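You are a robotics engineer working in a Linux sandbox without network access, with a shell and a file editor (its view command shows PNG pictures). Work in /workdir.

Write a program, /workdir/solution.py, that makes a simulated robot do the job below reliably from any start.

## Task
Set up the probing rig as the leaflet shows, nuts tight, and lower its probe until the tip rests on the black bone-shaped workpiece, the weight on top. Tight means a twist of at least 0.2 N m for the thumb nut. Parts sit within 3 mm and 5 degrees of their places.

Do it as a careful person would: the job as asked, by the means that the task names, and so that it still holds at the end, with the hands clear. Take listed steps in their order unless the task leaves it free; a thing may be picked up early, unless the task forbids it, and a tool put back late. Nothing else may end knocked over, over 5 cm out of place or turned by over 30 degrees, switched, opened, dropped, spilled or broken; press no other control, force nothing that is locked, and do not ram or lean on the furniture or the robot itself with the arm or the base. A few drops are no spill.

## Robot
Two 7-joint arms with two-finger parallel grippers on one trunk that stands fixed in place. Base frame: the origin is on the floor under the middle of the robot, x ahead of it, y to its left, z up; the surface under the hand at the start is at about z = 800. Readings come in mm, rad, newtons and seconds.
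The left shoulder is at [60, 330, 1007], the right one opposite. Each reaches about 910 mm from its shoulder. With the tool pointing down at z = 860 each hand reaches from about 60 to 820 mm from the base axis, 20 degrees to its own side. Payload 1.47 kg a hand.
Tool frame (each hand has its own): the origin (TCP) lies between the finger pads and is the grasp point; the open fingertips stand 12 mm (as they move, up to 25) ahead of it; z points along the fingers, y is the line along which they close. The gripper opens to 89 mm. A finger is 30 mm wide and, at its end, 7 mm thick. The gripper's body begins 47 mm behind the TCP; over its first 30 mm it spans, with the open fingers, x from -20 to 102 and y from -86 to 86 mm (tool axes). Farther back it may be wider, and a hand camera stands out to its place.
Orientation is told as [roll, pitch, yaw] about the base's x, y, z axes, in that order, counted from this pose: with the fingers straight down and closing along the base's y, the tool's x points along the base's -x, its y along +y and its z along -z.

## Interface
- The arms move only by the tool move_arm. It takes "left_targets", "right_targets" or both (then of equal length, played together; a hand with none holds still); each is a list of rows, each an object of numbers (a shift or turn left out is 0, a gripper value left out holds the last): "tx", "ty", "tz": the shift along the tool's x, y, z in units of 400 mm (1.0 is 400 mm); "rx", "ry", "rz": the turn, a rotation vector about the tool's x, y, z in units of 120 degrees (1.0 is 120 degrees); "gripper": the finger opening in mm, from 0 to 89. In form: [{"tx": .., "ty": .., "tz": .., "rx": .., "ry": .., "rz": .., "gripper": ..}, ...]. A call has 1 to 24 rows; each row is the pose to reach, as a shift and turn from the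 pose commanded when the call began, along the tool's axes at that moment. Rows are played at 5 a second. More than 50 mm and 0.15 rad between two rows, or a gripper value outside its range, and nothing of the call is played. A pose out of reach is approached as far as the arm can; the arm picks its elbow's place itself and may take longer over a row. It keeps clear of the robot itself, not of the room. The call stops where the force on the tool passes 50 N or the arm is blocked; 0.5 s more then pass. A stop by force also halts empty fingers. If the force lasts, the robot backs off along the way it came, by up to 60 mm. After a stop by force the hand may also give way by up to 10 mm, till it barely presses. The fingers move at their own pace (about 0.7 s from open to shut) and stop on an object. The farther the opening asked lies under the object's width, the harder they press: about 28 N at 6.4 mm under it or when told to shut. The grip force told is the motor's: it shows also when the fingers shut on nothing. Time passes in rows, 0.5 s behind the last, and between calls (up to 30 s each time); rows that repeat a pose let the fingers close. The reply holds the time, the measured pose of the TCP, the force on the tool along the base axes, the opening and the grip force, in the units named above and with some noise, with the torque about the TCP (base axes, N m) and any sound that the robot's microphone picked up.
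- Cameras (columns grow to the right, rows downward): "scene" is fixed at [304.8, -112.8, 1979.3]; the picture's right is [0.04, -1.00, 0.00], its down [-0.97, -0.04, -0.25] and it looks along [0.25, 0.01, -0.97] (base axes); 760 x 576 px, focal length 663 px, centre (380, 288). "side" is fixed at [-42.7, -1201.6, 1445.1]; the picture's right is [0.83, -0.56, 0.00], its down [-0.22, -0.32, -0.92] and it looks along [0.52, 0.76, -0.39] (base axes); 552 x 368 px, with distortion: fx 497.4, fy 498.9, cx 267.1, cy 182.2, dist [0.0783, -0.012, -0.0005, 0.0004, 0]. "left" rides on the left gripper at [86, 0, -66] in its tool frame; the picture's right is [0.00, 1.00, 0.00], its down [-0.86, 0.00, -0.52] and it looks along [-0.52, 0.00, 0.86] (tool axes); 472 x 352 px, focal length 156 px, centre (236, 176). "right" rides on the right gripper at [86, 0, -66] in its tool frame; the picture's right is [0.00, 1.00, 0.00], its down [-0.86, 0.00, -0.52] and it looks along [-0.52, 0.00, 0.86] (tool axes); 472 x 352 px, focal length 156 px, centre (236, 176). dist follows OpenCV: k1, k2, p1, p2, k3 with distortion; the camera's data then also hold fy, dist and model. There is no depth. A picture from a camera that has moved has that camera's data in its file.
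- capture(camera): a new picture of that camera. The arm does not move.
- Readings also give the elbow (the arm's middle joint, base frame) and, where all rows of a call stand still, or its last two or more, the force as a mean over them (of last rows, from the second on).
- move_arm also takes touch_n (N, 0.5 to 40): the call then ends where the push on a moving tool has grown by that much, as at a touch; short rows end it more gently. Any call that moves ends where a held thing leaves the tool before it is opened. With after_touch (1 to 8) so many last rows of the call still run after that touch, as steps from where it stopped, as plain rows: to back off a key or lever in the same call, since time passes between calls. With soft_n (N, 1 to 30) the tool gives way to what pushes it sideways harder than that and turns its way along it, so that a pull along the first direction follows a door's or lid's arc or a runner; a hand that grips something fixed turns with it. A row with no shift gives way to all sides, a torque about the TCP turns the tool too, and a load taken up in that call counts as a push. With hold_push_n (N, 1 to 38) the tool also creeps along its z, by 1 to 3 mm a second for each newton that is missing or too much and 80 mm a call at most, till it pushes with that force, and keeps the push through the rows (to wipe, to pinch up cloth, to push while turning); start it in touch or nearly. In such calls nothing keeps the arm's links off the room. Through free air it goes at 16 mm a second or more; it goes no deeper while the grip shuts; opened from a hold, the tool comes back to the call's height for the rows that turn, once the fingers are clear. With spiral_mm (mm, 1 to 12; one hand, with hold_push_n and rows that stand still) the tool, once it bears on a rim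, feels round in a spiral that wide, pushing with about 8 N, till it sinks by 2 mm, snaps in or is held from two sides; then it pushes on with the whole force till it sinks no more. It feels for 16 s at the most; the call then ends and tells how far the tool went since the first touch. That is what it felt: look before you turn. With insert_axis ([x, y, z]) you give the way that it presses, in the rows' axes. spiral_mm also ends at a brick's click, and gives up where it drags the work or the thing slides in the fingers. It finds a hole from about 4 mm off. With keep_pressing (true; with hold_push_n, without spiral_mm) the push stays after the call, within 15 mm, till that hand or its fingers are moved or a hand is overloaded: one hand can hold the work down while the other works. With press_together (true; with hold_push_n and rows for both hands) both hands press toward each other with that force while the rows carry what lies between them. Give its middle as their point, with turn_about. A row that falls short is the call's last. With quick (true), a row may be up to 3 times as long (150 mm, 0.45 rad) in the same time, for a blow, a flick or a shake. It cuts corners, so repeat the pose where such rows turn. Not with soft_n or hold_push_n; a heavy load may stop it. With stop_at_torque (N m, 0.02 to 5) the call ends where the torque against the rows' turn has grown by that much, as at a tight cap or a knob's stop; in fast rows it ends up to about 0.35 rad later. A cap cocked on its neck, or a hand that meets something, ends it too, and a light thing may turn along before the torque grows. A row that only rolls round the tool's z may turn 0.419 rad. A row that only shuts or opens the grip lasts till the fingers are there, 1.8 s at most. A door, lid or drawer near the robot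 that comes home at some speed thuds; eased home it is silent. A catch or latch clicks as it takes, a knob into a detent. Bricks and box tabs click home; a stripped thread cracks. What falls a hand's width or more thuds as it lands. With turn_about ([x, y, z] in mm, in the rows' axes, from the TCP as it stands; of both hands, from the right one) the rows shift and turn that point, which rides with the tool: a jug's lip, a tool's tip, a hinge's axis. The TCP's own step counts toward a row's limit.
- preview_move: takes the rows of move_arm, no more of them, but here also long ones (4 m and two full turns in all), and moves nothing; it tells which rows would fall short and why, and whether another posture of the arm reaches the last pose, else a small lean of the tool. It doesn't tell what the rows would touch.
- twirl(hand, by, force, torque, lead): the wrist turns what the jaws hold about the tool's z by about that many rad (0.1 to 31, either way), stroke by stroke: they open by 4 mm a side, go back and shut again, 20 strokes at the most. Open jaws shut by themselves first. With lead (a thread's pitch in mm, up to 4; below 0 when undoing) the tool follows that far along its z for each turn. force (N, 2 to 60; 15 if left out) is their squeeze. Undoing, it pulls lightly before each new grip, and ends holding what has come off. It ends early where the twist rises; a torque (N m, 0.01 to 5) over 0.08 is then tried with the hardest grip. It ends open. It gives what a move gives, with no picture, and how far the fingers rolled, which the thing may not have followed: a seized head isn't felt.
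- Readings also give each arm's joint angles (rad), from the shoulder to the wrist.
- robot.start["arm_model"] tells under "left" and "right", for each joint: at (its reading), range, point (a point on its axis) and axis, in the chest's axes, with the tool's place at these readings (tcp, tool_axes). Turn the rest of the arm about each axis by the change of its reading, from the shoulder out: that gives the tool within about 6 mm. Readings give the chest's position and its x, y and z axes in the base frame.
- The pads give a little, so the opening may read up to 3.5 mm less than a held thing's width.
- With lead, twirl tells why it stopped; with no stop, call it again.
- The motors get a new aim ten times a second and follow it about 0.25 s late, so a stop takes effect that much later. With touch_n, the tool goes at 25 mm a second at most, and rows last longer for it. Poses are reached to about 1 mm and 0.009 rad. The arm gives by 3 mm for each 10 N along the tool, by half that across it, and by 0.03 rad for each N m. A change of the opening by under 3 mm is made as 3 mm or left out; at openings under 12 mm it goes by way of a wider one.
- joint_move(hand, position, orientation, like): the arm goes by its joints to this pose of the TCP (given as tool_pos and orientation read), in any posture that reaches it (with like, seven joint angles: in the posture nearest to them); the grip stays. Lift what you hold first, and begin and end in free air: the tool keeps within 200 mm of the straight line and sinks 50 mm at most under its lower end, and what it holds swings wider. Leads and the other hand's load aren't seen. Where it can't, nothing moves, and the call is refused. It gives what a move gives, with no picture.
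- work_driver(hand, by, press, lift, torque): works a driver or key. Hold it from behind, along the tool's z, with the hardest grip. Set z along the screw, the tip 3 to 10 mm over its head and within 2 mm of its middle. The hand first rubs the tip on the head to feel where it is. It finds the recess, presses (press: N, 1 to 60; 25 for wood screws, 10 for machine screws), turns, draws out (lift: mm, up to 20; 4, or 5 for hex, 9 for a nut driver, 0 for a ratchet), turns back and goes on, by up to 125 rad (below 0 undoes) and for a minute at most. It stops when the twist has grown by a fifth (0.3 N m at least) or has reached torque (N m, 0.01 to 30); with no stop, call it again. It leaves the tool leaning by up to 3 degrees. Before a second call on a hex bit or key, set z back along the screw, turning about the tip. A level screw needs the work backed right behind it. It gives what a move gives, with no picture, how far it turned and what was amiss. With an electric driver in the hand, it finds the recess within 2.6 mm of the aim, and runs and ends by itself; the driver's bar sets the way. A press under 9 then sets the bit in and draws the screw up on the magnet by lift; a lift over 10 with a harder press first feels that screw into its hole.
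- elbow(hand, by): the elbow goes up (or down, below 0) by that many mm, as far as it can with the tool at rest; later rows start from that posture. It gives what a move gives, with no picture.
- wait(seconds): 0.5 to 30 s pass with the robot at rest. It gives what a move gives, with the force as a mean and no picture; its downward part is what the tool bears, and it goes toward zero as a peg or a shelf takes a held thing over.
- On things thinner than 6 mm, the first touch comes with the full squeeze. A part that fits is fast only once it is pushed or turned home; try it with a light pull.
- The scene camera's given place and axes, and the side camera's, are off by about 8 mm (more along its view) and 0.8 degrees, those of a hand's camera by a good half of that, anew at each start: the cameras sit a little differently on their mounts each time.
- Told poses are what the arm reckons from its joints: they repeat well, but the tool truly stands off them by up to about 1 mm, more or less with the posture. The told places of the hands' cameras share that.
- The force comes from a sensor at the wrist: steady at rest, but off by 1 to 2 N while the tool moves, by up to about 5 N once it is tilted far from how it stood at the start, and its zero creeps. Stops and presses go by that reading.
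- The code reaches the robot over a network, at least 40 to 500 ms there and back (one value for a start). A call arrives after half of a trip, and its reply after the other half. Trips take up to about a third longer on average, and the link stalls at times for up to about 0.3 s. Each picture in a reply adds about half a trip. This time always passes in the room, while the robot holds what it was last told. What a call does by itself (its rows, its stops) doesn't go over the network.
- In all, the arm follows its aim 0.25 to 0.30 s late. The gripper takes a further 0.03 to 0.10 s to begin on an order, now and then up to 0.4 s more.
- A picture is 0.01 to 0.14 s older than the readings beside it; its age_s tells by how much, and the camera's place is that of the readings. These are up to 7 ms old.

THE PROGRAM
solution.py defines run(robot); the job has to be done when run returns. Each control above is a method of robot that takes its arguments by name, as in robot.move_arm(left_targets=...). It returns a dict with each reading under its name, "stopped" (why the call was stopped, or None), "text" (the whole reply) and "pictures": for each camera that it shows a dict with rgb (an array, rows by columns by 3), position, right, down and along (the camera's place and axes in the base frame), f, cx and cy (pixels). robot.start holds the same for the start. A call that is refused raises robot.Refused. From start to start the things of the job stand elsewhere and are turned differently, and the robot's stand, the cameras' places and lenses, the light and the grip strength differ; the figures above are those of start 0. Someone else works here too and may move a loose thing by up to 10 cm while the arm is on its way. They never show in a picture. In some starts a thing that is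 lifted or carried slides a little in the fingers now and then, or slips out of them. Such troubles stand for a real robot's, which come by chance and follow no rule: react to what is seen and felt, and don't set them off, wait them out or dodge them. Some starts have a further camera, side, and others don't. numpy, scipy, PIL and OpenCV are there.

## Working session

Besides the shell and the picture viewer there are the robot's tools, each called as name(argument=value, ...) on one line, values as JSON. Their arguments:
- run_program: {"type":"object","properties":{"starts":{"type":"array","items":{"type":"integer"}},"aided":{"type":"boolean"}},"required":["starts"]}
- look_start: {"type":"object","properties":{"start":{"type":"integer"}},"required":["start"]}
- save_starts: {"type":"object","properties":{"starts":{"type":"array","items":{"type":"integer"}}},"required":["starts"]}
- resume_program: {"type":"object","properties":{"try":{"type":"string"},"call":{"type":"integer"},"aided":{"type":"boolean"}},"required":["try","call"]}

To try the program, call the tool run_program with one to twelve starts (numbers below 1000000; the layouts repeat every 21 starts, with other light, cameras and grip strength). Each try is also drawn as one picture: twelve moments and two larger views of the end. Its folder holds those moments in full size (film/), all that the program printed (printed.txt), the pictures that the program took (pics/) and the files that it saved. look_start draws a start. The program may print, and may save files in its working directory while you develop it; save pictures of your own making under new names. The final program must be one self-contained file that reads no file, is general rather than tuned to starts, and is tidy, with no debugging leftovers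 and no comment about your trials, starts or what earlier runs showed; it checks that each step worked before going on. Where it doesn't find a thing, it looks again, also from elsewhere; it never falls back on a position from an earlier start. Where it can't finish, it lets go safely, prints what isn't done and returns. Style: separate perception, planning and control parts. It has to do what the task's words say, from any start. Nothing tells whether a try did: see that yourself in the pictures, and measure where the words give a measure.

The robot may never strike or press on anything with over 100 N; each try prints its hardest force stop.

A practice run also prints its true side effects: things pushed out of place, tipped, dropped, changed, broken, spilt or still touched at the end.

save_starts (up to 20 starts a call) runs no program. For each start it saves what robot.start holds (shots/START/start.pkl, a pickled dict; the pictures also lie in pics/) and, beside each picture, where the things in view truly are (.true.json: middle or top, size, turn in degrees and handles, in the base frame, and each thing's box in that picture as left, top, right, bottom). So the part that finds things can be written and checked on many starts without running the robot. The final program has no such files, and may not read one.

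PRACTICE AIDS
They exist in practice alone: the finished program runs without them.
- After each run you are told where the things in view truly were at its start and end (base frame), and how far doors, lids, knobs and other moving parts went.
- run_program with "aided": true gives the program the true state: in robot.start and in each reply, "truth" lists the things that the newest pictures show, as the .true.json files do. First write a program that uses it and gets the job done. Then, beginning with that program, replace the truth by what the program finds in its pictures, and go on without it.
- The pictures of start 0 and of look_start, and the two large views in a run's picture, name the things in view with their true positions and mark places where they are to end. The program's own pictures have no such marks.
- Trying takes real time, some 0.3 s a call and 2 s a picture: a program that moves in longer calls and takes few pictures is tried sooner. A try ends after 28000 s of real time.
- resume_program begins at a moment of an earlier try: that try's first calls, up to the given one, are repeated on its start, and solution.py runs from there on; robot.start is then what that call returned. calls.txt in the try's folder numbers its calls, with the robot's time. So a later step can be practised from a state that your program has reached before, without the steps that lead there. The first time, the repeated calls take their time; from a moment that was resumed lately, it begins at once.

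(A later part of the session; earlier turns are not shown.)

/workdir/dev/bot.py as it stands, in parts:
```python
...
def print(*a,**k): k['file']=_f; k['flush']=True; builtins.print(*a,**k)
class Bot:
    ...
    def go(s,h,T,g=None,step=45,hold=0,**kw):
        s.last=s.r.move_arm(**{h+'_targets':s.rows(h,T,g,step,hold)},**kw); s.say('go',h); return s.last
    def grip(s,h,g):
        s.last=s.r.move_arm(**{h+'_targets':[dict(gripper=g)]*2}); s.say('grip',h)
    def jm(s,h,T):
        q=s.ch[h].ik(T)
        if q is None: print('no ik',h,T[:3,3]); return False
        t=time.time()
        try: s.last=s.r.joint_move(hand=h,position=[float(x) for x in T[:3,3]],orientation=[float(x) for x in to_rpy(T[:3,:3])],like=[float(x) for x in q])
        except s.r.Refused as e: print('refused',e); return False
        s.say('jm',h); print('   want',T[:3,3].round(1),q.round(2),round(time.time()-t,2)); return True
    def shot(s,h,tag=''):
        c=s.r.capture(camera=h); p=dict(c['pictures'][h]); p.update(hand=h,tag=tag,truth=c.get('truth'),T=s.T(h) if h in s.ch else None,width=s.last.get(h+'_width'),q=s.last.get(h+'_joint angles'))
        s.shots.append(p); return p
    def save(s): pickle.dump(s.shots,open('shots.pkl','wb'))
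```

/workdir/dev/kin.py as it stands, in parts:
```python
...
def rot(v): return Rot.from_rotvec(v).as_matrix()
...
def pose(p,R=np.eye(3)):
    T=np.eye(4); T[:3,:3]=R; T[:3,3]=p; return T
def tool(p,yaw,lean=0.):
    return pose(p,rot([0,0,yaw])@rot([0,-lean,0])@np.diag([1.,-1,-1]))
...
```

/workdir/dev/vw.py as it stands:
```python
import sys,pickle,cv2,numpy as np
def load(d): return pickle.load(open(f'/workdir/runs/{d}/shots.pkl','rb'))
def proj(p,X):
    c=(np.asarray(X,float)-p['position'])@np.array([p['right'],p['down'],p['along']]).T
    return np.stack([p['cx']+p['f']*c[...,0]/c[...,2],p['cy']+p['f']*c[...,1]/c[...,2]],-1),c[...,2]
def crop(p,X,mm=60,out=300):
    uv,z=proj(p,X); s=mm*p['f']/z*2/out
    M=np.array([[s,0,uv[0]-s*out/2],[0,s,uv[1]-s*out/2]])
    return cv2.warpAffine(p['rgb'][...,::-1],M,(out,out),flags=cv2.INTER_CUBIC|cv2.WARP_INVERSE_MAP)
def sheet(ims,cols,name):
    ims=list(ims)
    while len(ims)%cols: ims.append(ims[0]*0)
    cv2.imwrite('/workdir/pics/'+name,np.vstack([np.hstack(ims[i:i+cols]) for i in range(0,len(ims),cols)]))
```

View /workdir/pics/a.png

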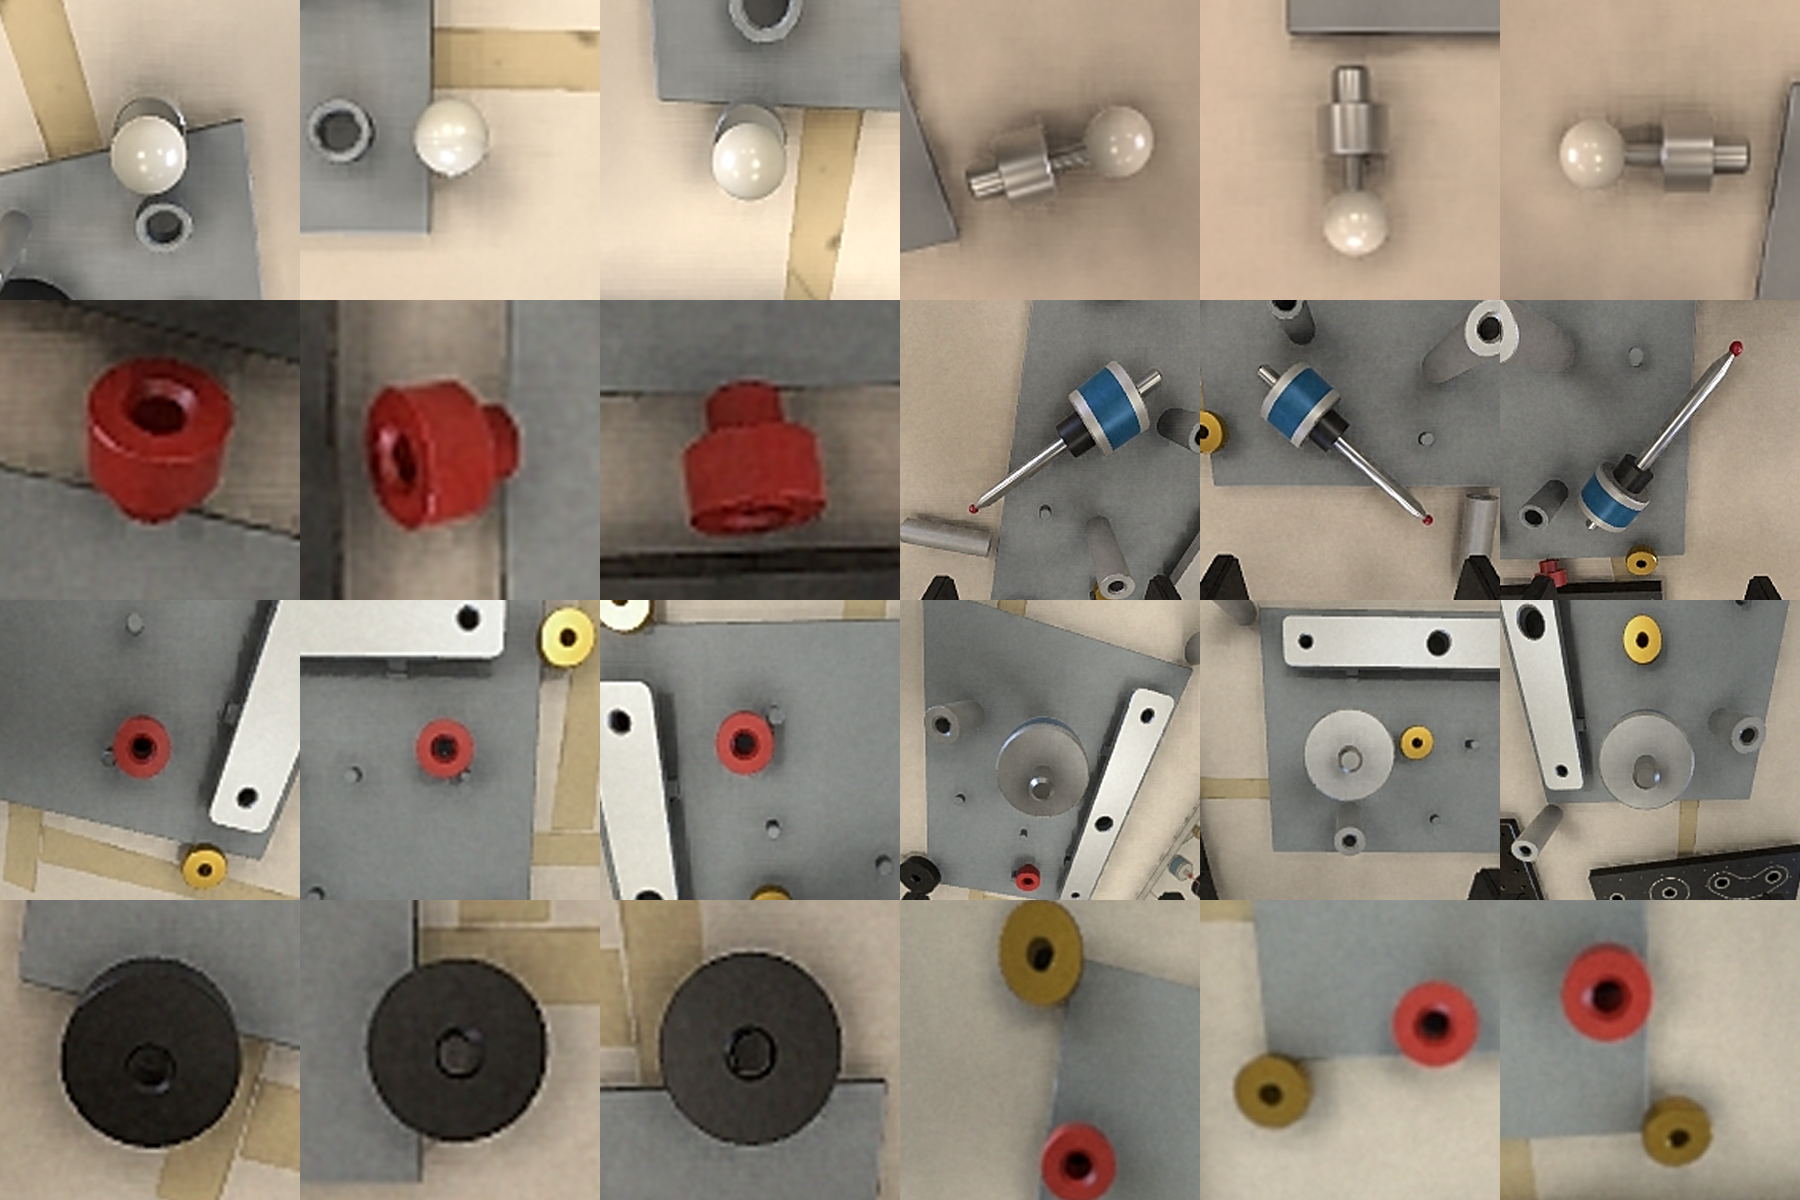

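```bash
cd /workdir/dev; cat >> vw.py <<'E'
def ortho(p,T,xr,yr,res=.25):
    x,y=np.meshgrid(np.arange(xr[0],xr[1],res),np.arange(yr[1],yr[0],-res))
    X=np.stack([x,y,0*x],-1)@T[:3,:3].T+T[:3,3]; uv,z=proj(p,X); uv=uv.astype(np.float32)
    return cv2.remap(p['rgb'][...,::-1],uv[...,0],uv[...,1],cv2.INTER_CUBIC)
def grid(im,xr,yr,res,step=10):
    im=im.copy()
    for x in np.arange(np.ceil(xr[0]/step)*step,xr[1],step):
        u=int((x-xr[0])/res); cv2.line(im,(u,0),(u,8),(0,255,0)); 
        if x%(2*step)==0: cv2.putText(im,str(int(x)),(u-10,20),0,.4,(0,255,0))
    for y in np.arange(np.ceil(yr[0]/step)*step,yr[1],step):
        v=int((yr[1]-y)/res); cv2.line(im,(0,v),(8,v),(0,255,0))
        if y%(2*step)==0: cv2.putText(im,str(int(y)),(10,v+4),0,.4,(0,255,0))
    return im
E
python3 - <<'E'
from vw import *
from kin import *
S=load('005_start21'); T=pose([553,-60,816],rot([0,0,np.radians(178)]))
xr,yr=(-140,140),(-100,100)
ims=[grid(ortho(p,T,xr,yr,.25),xr,yr,.25) for p in S if p['tag']=='base' and p['hand']=='left']
sheet([ims[1]],1,'a.png')
sheet([cv2.resize(i,None,fx=.5,fy=.5,interpolation=cv2.INTER_AREA) for i in ims],3,'b.png')
E
```

```text
(no output)
```

View /workdir/pics/a.png

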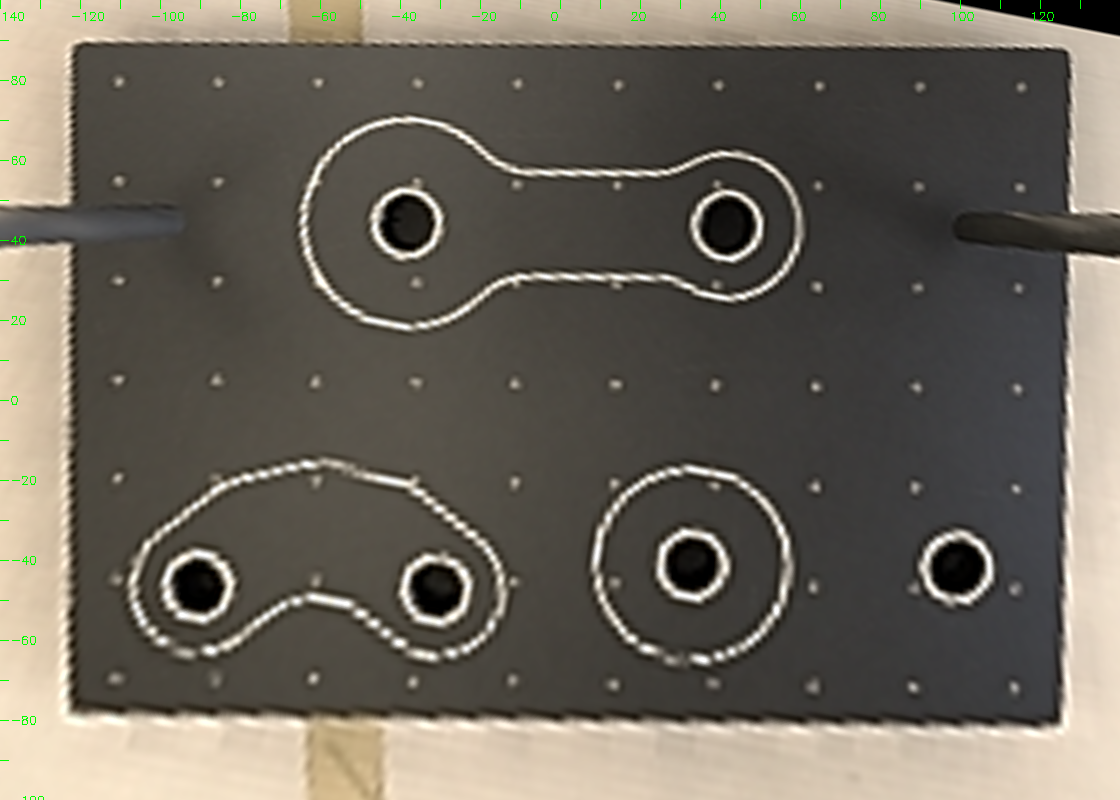

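View /workdir/pics/b.png

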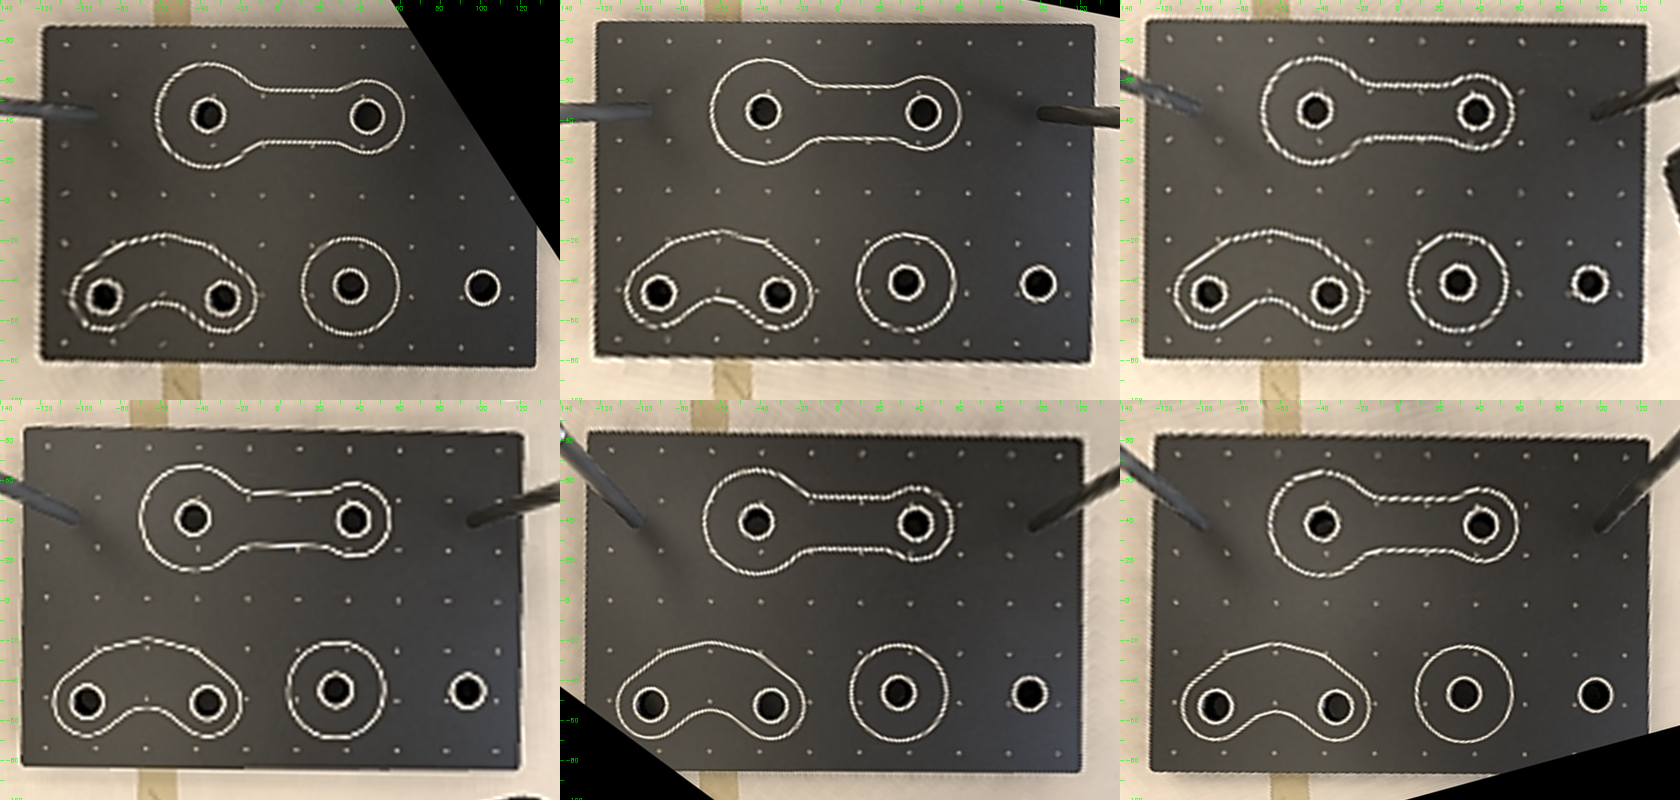

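```bash
cd /workdir/dev; cat > ba.py <<'E'
from vw import *
from kin import *
from scipy.optimize import least_squares
H0=np.array([[-40,40],[40,40],[-92,-50],[-32,-50],[32,-44],[98,-44.]])
def ring_centres(p,T):
    out=[]
    res=.25; k=np.arange(-48,49)*res; r=np.hypot(*np.meshgrid(k,k))
    tm=(np.exp(-((r-8.3)/1.3)**2)-.5*(r<6.5)).astype(np.float32)
    for i,h in enumerate(H0):
        xr=(h[0]-22,h[0]+22); yr=(h[1]-22,h[1]+22)
        o=ortho(p,T,xr,yr,res).mean(2).astype(np.float32)
        m=cv2.matchTemplate(o,tm,cv2.TM_CCOEFF_NORMED); _,v,_,l=cv2.minMaxLoc(m)
        X=np.array([xr[0]+(l[0]+48)*res,yr[1]-(l[1]+48)*res,0])@T[:3,:3].T+T[:3,3]
        if v>.6: out.append((i,proj(p,X)[0]))
    return out
def corrected(p,c):
    q=dict(p); A=np.array([p['right'],p['down'],p['along']]); q['position']=p['position']+c[:3]@A
    A=rot(c[3:6]).T@A; q['right'],q['down'],q['along']=A; return q
def cal(d,free=False,verbose=True):
    S=load(d); t=[t for t in S[0]['truth'] if 'base' in t['name']][0]
    T=pose([*t['centre'][:2],816],rot([0,0,np.radians(t['yaw'])]))
    V=[(p,ring_centres(p,T)) for p in S if p['tag']=='base']
    def res(x,split=False):
        B=pose(x[:3],rot([0,0,x[3]])); H=H0+x[16:28].reshape(6,2)*free; X=np.c_[H,np.zeros(6)]@B[:3,:3].T+B[:3,3]; r=[]
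        for p,o in V:
            q=corrected(p,x[4:10] if p['hand']=='left' else x[10:16]); q['f']=p['f']*(1+x[28]); uv,z=proj(q,X)
            r.append(np.array([(uv[i]-u)*z[i]/p['f'] for i,u in o]).reshape(-1,2))
        if split: return r
        return np.r_[np.vstack(r).ravel(),x[4:16]/np.tile([4,4,4,.008,.008,.008],2)*.3,x[16:28]*.05,x[28]*1e4]
    x=least_squares(res,np.r_[T[:3,3],np.radians(t['yaw']),np.zeros(25)]).x
    if verbose:
        print(d,'base',x[:3].round(2),np.degrees(x[3]).round(2),t['centre'],t['yaw'],'\n L',x[4:7].round(1),np.degrees(x[7:10]).round(2),'R',x[10:13].round(1),np.degrees(x[13:16]).round(2))
        if free: print((H0+x[16:28].reshape(6,2)).round(1).tolist())
        print(' '.join(f"{p['hand'][0]}{len(r)}{r.mean(0).round(1)}{r.std(0).max():.2f}" for (p,o),r in zip(V,res(x,True))))
    return x,S
if __name__=='__main__':
    for d in ('005_start21','005_start24','005_start27'): cal(d,True); cal(d)
E
python3 ba.py
```

```text
005_start21 base [552.76 -59.81 819.19] 178.53 [553.0, -60.0, 858.0] 178.0 
 L [ 0.7  3.  -1. ] [-0.32 -0.   -0.85] R [-1.3 -4.3 -0.8] [ 0.15  0.15 -0.02]
[[-39.6, 40.8], [40.1, 40.6], [-91.7, -50.5], [-32.0, -50.7], [31.7, -44.0], [97.5, -44.2]]
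l6[0.3 0.6]0.21 l6[0.1 0.3]0.16 l6[-0.  0.]0.08 l6[-0.2 -0.2]0.11 l6[-0.3 -0.2]0.12 l6[ 0.2 -0.4]0.14 r5[-0.5  0.1]0.16 r6[-0.3  0.5]0.14 r6[0.1 0.1]0.12 r6[ 0.1 -0.1]0.06 r6[ 0.3 -0.1]0.13 r6[ 0.2 -0.5]0.13
005_start21 base [552.76 -59.83 819.36] 178.52 [553.0, -60.0, 858.0] 178.0 
 L [ 0.9  3.5 -0.9] [-0.22 -0.06 -0.87] R [-1.4 -4.2 -0.6] [0.16 0.16 0.01]
l6[0.3 0.5]0.52 l6[0.1 0.3]0.57 l6[-0.   0.1]0.48 l6[-0.2 -0.2]0.57 l6[-0.3 -0.2]0.52 l6[ 0.1 -0.4]0.50 r5[-0.4  0.2]0.56 r6[-0.3  0.5]0.54 r6[0.1 0.1]0.55 r6[ 0.2 -0.1]0.46 r6[ 0.2 -0.2]0.53 r6[ 0.2 -0.5]0.46
005_start24 base [549.42  11.9  817.1 ] 7.44 [549.0, 13.0, 858.0] 7.0 
 L [-4.3 -1.7  6. ] [-0.36  0.36 -0.11] R [ 1.4 -0.1 10.2] [ 0.09  0.62 -0.25]
[[-39.5, 40.8], [40.0, 40.5], [-91.6, -50.5], [-32.0, -50.7], [31.7, -43.9], [97.4, -44.2]]
l5[-0.8 -0.7]0.13 l6[-0.3 -1.2]0.17 l6[ 0.2 -0.1]0.30 l6[0.7 0.3]0.25 l6[0.5 0.8]0.34 l6[-0.5  0.8]0.29 r6[ 1.1 -0.5]0.33 r6[ 0.9 -0.6]0.40 r6[-0.1 -0.3]0.25 r6[-0.9  0.2]0.19 r6[-0.9  0.5]0.12 r6[-0.1  0.7]0.19
005_start24 base [549.41  11.89 817.27] 7.46 [549.0, 13.0, 858.0] 7.0 
 L [-4.2 -0.5  6.1] [-0.1   0.36 -0.17] R [ 1.1  0.7 10.2] [ 0.26  0.69 -0.23]
l5[-0.8 -0.8]0.47 l6[-0.3 -1.2]0.53 l6[ 0.2 -0.1]0.57 l6[0.7 0.3]0.69 l6[0.5 0.8]0.54 l6[-0.5  0.8]0.77 r6[ 1.1 -0.6]0.64 r6[ 0.9 -0.6]0.81 r6[-0.2 -0.3]0.63 r6[-0.9  0.2]0.56 r6[-0.9  0.5]0.55 r6[-0.1  0.8]0.52
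005_start27 base [659.19 -35.14 820.13] -89.69 [660.0, -35.0, 858.0] -90.0 
 L [ 3.2 -2.   0.6] [ 0.39 -1.04 -0.36] R [ 0.4 -0.4 -3.8] [-0.31 -0.26 -0.07]
[[-39.5, 40.7], [39.9, 40.4], [-91.3, -50.4], [-31.8, -50.7], [31.7, -43.9], [97.0, -44.2]]
l6[-0.7 -0.1]0.15 l6[0.7 0.1]0.19 r6[-0.1  0. ]0.18 r6[-0.1 -0.4]0.08 r6[-0.1 -0.2]0.16 r6[0.3 0.3]0.11 r6[-0.   0.1]0.16 r5[0.1 0.2]0.09
005_start27 base [659.15 -35.18 819.51] -89.66 [660.0, -35.0, 858.0] -90.0 
 L [ 1.2 -2.2  0.5] [ 0.34 -0.6  -0.37] R [ 1.  -1.2 -4. ] [-0.48 -0.38 -0.13]
l6[-0.7 -0.1]0.54 l6[0.7 0.1]0.53 r6[-0.1  0. ]0.54 r6[-0.1 -0.4]0.50 r6[-0.1 -0.2]0.65 r6[0.3 0.3]0.68 r6[0. 0.]0.50 r5[0.1 0.2]0.61
```

```bash
cd /workdir
cat > solution.py <<'E'
import sys; sys.path.insert(0,'/workdir/dev')
from bot import *
def run(robot):
    b=Bot(robot)
    park={'left':tool([300,480,1080],0.),'right':tool([300,-480,1080],0)}
    for h in park: b.jm(h,park[h])
    B=pose([552.9,-59.9,816],rot([0,0,np.radians(178.45)]))
    W=lambda x,y,z: B[:3,:3]@[x,y,z]+B[:3,3]
    # gripper portraits
    b.jm('right',tool([420,-70,1080],0))
    cam=tool([0,0,0],-np.pi/2,np.radians(90+31))
    def campose(p,hd):
        T=tool([0,0,0],hd,np.radians(90-31)); T[:3,3]=np.array(p)-T[:3,:3]@[86,0,-66]; return T
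    b.jm('left',tool([440,150,1080],-np.pi/2,np.radians(90)))
    b.shot('left','gripA'); b.shots[-1]['O']=b.T('right')
    b.jm('right',tool([420,-70,1080],np.pi/2))
    b.shot('left','gripB'); b.shots[-1]['O']=b.T('right')
    b.grip('right',30)
    b.shot('left','gripC'); b.shots[-1]['O']=b.T('right')
    b.jm('right',park['right'])
    h='left'
    b.jm(h,tool([430,150,950],-.6)); b.grip(h,0)
    b.go(h,tool([430,150,835],-.6)); b.go(h,tool([430,150,815],-.6),step=2,touch_n=3); print(b.last['text'])
    b.last=robot.wait(seconds=.5); print(b.last[h+'_mean force'],b.last[h+'_tool_pos'])
    b.go(h,tool([430,150,960],-.6))
    b.go(h,tool(W(0,0,140),-.6)); b.go(h,tool(W(0,0,40),-.6)); b.go(h,tool(W(0,0,15),-.6),step=2,touch_n=3)
    b.last=robot.wait(seconds=.5); print(b.last[h+'_mean force'],b.last[h+'_tool_pos'])
    b.go(h,tool(W(0,0,160),-.6),g=40)
    for src,hole,off in [((646,145,848),(-92,-50.),(0,0)),((633,290,848),(-32,-50),(2,0)),((640,416,842),(32,-43),(0,3))]:
        hd=0. if src[1]<200 else -.3
        b.jm(h,tool([*src[:2],950],hd)); b.go(h,tool([*src[:2],src[2]+30],hd),g=32); b.shot(h,'pre')
        b.go(h,tool([*src[:2],src[2]+7],hd),step=10,touch_n=8); b.grip(h,0); b.shot(h,'held0')
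        b.go(h,tool([*src[:2],990],hd)); b.shot(h,'held')
        t=W(hole[0]+off[0],hole[1]+off[1],0)
        b.go(h,tool([*t[:2],990],-.6)); b.go(h,tool([*t[:2],816+49+6],-.6)); p=b.shot(h,'over'); 
        t0=time.time()
        b.last=robot.move_arm(left_targets=[{}]*2,hold_push_n=10,spiral_mm=5); print(b.last['text'].split('right_tool')[0],b.last['text'].split('chest axes')[1],time.time()-t0)
        p=b.shot(h,'in'); print([x for x in p['truth'] if 'dowel' in x['name'] and x['centre'][1]<100])
        b.grip(h,32); T=b.T(h); T[2,3]=990; b.go(h,T)
        p=b.shot(h,'after'); print([x for x in p['truth'] if ('dowel' in x['name'] or 'base' in x['name']) and x['centre'][1]<100])
    b.save()
E
```

```text
(no output)
```

run_program(starts=[21], aided=true)

```text
start 21: the program ran to its end; ended at 135 s after 69 calls; force stops 0; side effects: none; picture: runs/006_start21/film.png
truly, at the start (base frame, mm): probing base middle [553.0, -60.0, 858.0], turned 178.0 degrees; locating dowel middle [633.0, 290.0, 827.0], turned 109.0 degrees; locating dowel middle [568.0, 432.0, 821.0], turned 144.0 degrees; locating dowel middle [640.0, 416.0, 821.0], turned 18.0 degrees; locating dowel middle [740.0, 285.0, 827.0], turned 156.0 degrees; locating dowel middle [646.0, 145.0, 827.0], turned 92.0 degrees; bone-shaped workpiece middle [770.0, 358.0, 819.0], turned -160.0 degrees; bowed workpiece middle [728.0, 185.0, 819.0], turned -90.0 degrees; round workpiece middle [658.0, 191.0, 819.0], turned 75.0 degrees; datum ball middle [587.0, 118.0, 828.0], turned 52.0 degrees; bridge column middle [677.0, -310.0, 842.0], turned -73.0 degrees; bridge column middle [691.0, -393.0, 842.0], turned -2.0 degrees; probe bridge middle [739.0, -326.0, 822.0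], turned -88.0 degrees; guide bush middle [571.0, -255.0, 819.0], turned 51.0 degrees; plunger probe middle [670.0, -510.0, 821.0], turned -10.0 degrees; probe weight middle [545.0, -487.0, 807.0], turned 52.0 degrees
truly, at the end (base frame, mm): probing base middle [553.0, -60.0, 858.0], turned 178.0 degrees; locating dowel middle [586.0, -9.0, 827.0], turned 92.0 degrees; locating dowel middle [568.0, 432.0, 821.0], turned 144.0 degrees; locating dowel middle [523.0, -14.0, 827.0], turned 1.0 degrees; locating dowel middle [740.0, 285.0, 827.0], turned 156.0 degrees; locating dowel middle [646.0, -11.0, 827.0], turned 69.0 degrees; bone-shaped workpiece middle [770.0, 358.0, 819.0], turned -160.0 degrees; bowed workpiece middle [728.0, 185.0, 819.0], turned -90.0 degrees; round workpiece middle [658.0, 191.0, 819.0], turned 75.0 degrees; datum ball middle [587.0, 118.0, 828.0], turned 52.0 degrees; bridge column middle [677.0, -310.0, 842.0], turned -73.0 degrees; bridge column middle [691.0, -393.0, 842.0], turned -2.0 degrees; probe bridge middle [739.0, -326.0, 822.0], turned -88.0 degrees; guide bush middle [571.0, -255.0, 819.0], turned 51.0 degrees; plunger probe middle [670.0, -510.0, 821.0], turned -10.0 degrees; probe weight middle [545.0, -487.0, 807.0], turned 52.0 degrees
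solution.py:14: UserWarning: Gimbal lock detected. Setting third angle to zero since it is not possible to uniquely determine all angles.
  b.jm('left',tool([440,150,1080],-np.pi/2,np.radians(90)))
```

```bash
cd /workdir; d=$(ls -d runs/* | tail -1); grep -v "^   want" $d/log.txt | sed -E "s/ q \[[^]]*\]//; s/'size[^]]*\], //g" | grep -vE "^(right_|chest|left_joint|left_elbow)" | cut -c1-420
```

```text
jm left 4.2 [300.1, 480.0, 1079.6] [0.002, 0.002, -3.142] F [0.1, 0.0, 0.0] w 88.9 0.1 None
jm right 7.3 [299.9, -479.9, 1079.7] [-0.004, 0.0, 3.14] F [0.0, 0.0, 0.3] w 88.9 0.1 None
jm right 10.4 [419.9, -71.3, 1080.3] [-0.002, 0.0, -3.141] F [0.0, 0.1, 0.1] w 88.9 0.1 None
jm left 13.3 [440.0, 150.1, 1079.7] [0.159, 1.571, 1.73] F [2.5, 2.9, 0.3] w 88.9 0.1 None
jm right 17.2 [420.2, -69.7, 1080.1] [-0.003, 0.0, -1.571] F [0.2, 0.0, 0.2] w 88.9 0.0 None
grip right 19.4 [420.2, -69.8, 1080.1] [-0.002, 0.0, -1.571] F [0.2, 0.1, 0.2] w 29.6 0.0 None
jm right 22.2 [299.8, -480.5, 1079.7] [-0.002, 0.002, -3.14] F [0.2, 0.3, 0.0] w 29.6 0.0 None
jm left 25.7 [429.9, 150.2, 950.2] [0.005, 0.002, 2.536] F [-0.3, 0.1, -0.1] w 88.9 0.1 None
grip left 27.5 [429.8, 150.3, 949.9] [0.0, 0.003, 2.541] F [-0.3, 0.1, -0.1] w 0.0 22.9 None
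go left 29.0 [430.5, 149.5, 835.6] [0.0, -0.004, 2.541] F [-0.2, 0.1, 0.0] w 0.0 22.9 None
go left 31.3 [429.6, 150.3, 824.2] [0.0, -0.002, 2.541] F [0.0, 0.0, 0.3] w 0.0 23.2 stopped in row 8 (left hand): the force on the tool changed by as much as was asked; the commanded pose now lies on the row's line, as far along as the tool got
t: 31.3
left_tool_pos: [429.6, 150.3, 824.2]
left_orientation: [0.0, -0.002, 2.541]
left_contact_force: [0.0, 0.0, 0.3]
left_wrist_torque: [0.0, -0.01, 0.01]
left_width: 0.0
left_grasp_force: 23.2
left joints allow a turn about the tool's z of: [2.793, -3.142]
stopped in row 8 (left hand): the force on the tool changed by as much as was asked; the commanded pose now lies on the row's line, as far along as the tool got
[-0.09, 0.13, 0.26] [429.6, 150.3, 824.2]
go left 34.1 [429.2, 150.3, 960.2] [0.0, 0.0, 2.541] F [0.0, 0.0, -0.1] w 0.0 22.3 None
go left 36.1 [553.7, -59.9, 956.7] [0.0, -0.002, 2.543] F [-0.1, 0.2, 0.5] w 0.0 22.4 None
go left 37.6 [552.9, -59.4, 855.6] [0.0, 0.0, 2.543] F [-0.1, 0.3, -0.3] w 0.0 23.0 None
go left 40.4 [553.0, -60.1, 842.3] [0.0, 0.0, 2.543] F [0.0, 0.0, 0.4] w 0.0 21.5 stopped in row 10 (left hand): the force on the tool changed by as much as was asked; the commanded pose now lies on the row's line, as far along as the tool got
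[0.06, 0.07, 0.3] [553.0, -60.1, 842.3]
go left 43.0 [552.2, -59.8, 974.8] [0.002, -0.002, 2.543] F [-0.1, 0.0, -0.7] w 39.9 0.1 None
jm left 44.3 [646.6, 145.3, 950.3] [0.005, 0.0, -3.14] F [0.0, 0.1, -0.2] w 39.9 0.1 None
go left 45.5 [645.5, 144.8, 877.6] [-0.004, 0.0, 3.14] F [-0.1, 0.2, 0.3] w 31.9 0.0 None
go left 47.5 [645.2, 144.9, 855.2] [-0.004, 0.0, 3.14] F [0.1, -0.1, 0.2] w 31.9 0.0 None
grip left 49.1 [646.3, 145.4, 855.4] [-0.004, 0.0, 3.14] F [0.1, 0.1, 0.3] w 12.2 28.0 None
go left 51.6 [645.7, 145.2, 989.1] [0.004, -0.002, 3.14] F [0.1, -0.1, -0.4] w 12.2 27.7 None
go left 53.9 [646.4, -12.4, 989.5] [0.0, 0.002, 2.545] F [0.0, -0.1, -0.5] w 12.2 28.3 None
go left 55.4 [646.5, -12.2, 871.9] [-0.001, 0.004, 2.547] F [0.2, 0.0, -0.7] w 12.2 27.7 None
t: 74.2
left_tool_pos: [647.0, -12.3, 853.9]
left_orientation: [-0.009, 0.019, 2.541]
left_contact_force: [5.5, 0.4, 7.1]
left_mean force: [0.17, 0.88, 7.07]
left_wrist_torque: [0.06, -0.23, 0.0]
left_width: 12.2
left_grasp_force: 27.8
 : [[1.0, 0.0, 0.0001], [0.0, 1.0, 0.0], [-0.0001, 0.0, 1.0]] 9.211944341659546
[{'name': 'locating dowel', 'centre': [647.0, -12.0, 827.0], 'yaw': 69.0, 'tilt': 3, 'foot_top_z': [806.0, 849.0]}]
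grip left 77.1 [647.4, -12.0, 855.1] [0.0, -0.002, 2.541] F [-0.1, -0.2, 0.1] w 31.5 0.1 None
go left 78.6 [641.5, -12.2, 982.1] [-0.002, 0.0, 2.539] F [0.3, -0.1, 0.1] w 31.5 0.1 None
[{'name': 'probing base', 'centre': [553.0, -60.0, 858.0], 'yaw': 178.0, 'tilt': 0, 'foot_top_z': [800.0, 916.0]}, {'name': 'locating dowel', 'centre': [646.0, -11.0, 827.0], 'yaw': 69.0, 'tilt': 0, 'foot_top_z': [806.0, 848.0]}]
jm left 80.9 [632.8, 290.4, 950.5] [0.0, 0.003, 2.842] F [0.1, 0.4, -0.2] w 31.5 0.1 None
go left 82.1 [632.9, 289.6, 877.7] [0.0, -0.005, 2.839] F [0.3, -0.1, 0.3] w 31.5 0.1 None
go left 84.1 [632.9, 290.2, 854.4] [0.0, -0.005, 2.839] F [0.2, 0.1, 0.1] w 31.5 0.1 None
grip left 85.7 [632.9, 290.2, 854.7] [0.005, 0.002, 2.84] F [0.0, 0.2, 0.1] w 12.2 27.8 None
go left 87.8 [632.9, 289.4, 989.9] [-0.007, 0.0, 2.847] F [0.0, 0.1, -0.2] w 12.2 28.0 None
go left 91.2 [584.1, -9.7, 991.2] [0.003, 0.005, 2.54] F [0.2, 0.0, -0.2] w 12.2 27.3 None
go left 93.3 [583.5, -12.1, 871.8] [0.0, -0.004, 2.539] F [0.0, 0.0, -0.2] w 12.2 27.9 None
t: 99.2
left_tool_pos: [586.2, -9.6, 854.9]
left_orientation: [-0.007, -0.004, 2.539]
left_contact_force: [0.3, 0.5, 0.7]
left_mean force: [-0.66, 0.68, 5.72]
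left_wrist_torque: [0.05, 0.02, 0.0]
left_width: 12.2
left_grasp_force: 27.3
 : [[1.0, 0.0, 0.0], [0.0, 1.0, 0.0], [0.0, 0.0, 1.0]]
stopped in row 2 (left hand): it sank and bears again, or is held from two sides; the commanded pose is now the measured one 2.968888998031616
[{'name': 'locating dowel', 'centre': [587.0, -10.0, 827.0], 'yaw': 92.0, 'tilt': 1, 'foot_top_z': [806.0, 848.0]}, {'name': 'locating dowel', 'centre': [646.0, -11.0, 827.0], 'yaw': 69.0, 'tilt': 0, 'foot_top_z': [806.0, 848.0]}]
grip left 101.8 [586.4, -9.6, 853.6] [-0.007, -0.006, 2.539] F [-0.1, 0.0, 0.0] w 31.5 0.1 None
go left 103.5 [586.4, -9.2, 990.2] [-0.007, -0.004, 2.539] F [0.0, -0.3, 0.1] w 31.5 0.0 None
[{'name': 'probing base', 'centre': [553.0, -60.0, 858.0], 'yaw': 178.0, 'tilt': 0, 'foot_top_z': [800.0, 916.0]}, {'name': 'locating dowel', 'centre': [586.0, -9.0, 827.0], 'yaw': 92.0, 'tilt': 0, 'foot_top_z': [806.0, 848.0]}, {'name': 'locating dowel', 'centre': [646.0, -11.0, 827.0], 'yaw': 69.0, 'tilt': 0, 'foot_top_z': [806.0, 848.0]}]
jm left 105.5 [639.1, 416.9, 950.1] [0.002, 0.0, 2.841] F [0.3, -0.1, -0.1] w 31.5 0.0 None
go left 106.7 [641.6, 415.1, 873.0] [-0.002, -0.002, 2.84] F [0.1, -0.2, 0.5] w 31.5 0.0 None
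go left 108.8 [639.2, 415.9, 847.4] [-0.002, -0.001, 2.841] F [-0.2, -0.2, 0.4] w 31.5 0.0 None
grip left 110.4 [639.3, 415.8, 847.8] [-0.002, -0.001, 2.841] F [0.0, 0.0, 0.1] w 11.8 27.8 None
go left 112.5 [639.8, 416.7, 990.6] [-0.002, -0.002, 2.84] F [0.3, -0.3, 0.0] w 11.8 27.8 None
go left 116.6 [524.1, -18.4, 991.3] [0.002, 0.004, 2.548] F [0.1, 0.0, -0.3] w 11.8 28.1 None
go left 118.8 [522.3, -20.1, 871.0] [0.004, 0.005, 2.538] F [0.1, 0.0, -0.4] w 11.8 28.1 None
t: 130.8
left_tool_pos: [522.1, -13.3, 853.9]
left_orientation: [0.0, -0.002, 2.539]
left_contact_force: [-0.1, 0.1, 0.6]
left_mean force: [-0.26, 0.13, 6.82]
left_wrist_torque: [0.0, 0.01, 0.0]
left_width: 11.8
left_grasp_force: 28.2
 : [[1.0, 0.0, 0.0], [0.0, 1.0, 0.0], [0.0, 0.0, 1.0]]
stopped in row 2 (left hand): it sank and bears again, or is held from two sides; the commanded pose is now the measured one 6.174960374832153
[{'name': 'locating dowel', 'centre': [586.0, -9.0, 827.0], 'yaw': 92.0, 'tilt': 0, 'foot_top_z': [806.0, 848.0]}, {'name': 'locating dowel', 'centre': [523.0, -14.0, 827.0], 'yaw': 1.0, 'tilt': 0, 'foot_top_z': [806.0, 848.0]}, {'name': 'locating dowel', 'centre': [646.0, -11.0, 827.0], 'yaw': 69.0, 'tilt': 0, 'foot_top_z': [806.0, 848.0]}]
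grip left 132.8 [522.2, -13.3, 853.9] [0.0, -0.002, 2.539] F [0.1, 0.0, 0.2] w 31.5 0.1 None
go left 134.4 [521.7, -13.0, 988.8] [0.0, -0.002, 2.539] F [0.1, -0.2, -0.6] w 31.5 0.0 None
[{'name': 'probing base', 'centre': [553.0, -60.0, 858.0], 'yaw': 178.0, 'tilt': 0, 'foot_top_z': [800.0, 916.0]}, {'name': 'locating dowel', 'centre': [586.0, -9.0, 827.0], 'yaw': 92.0, 'tilt': 0, 'foot_top_z': [806.0, 848.0]}, {'name': 'locating dowel', 'centre': [523.0, -14.0, 827.0], 'yaw': 1.0, 'tilt': 0, 'foot_top_z': [806.0, 848.0]}, {'name': 'locating dowel', 'centre': [646.0, -11.0, 827.0], 'yaw': 69.0, 'til
```

```bash
cd /workdir/dev
python3 - <<'E'
from vw import *
from kin import *
from ba import corrected
c=np.r_[.8,3.2,-1,np.radians([-.28,-.03,-.86])]
S=[corrected(p,c) for p in load('006_start21')]
g={p['tag']:p for p in S}
ims=[]
xr,yr=(-110,130),(-40,200)
for tag,M in (('gripA',np.array([[1,0,0],[0,0,1],[0,-1,0.]])),('gripB',np.array([[0,0,-1],[1,0,0],[0,-1,0.]])),('gripC',np.array([[0,0,-1],[1,0,0],[0,-1,0.]]))):
    p=g[tag]; T=p['O']@pose([0,0,0],M)
    ims.append(grid(ortho(p,T,xr,yr,.4),xr,yr,.4))
for t in ('pre','held','over'): ims.append(cv2.resize(g[t]['rgb'][52:,86:386,::-1],(600,600),interpolation=cv2.INTER_CUBIC))
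sheet(ims,3,'a.png')
E
```

```text
(no output)
```

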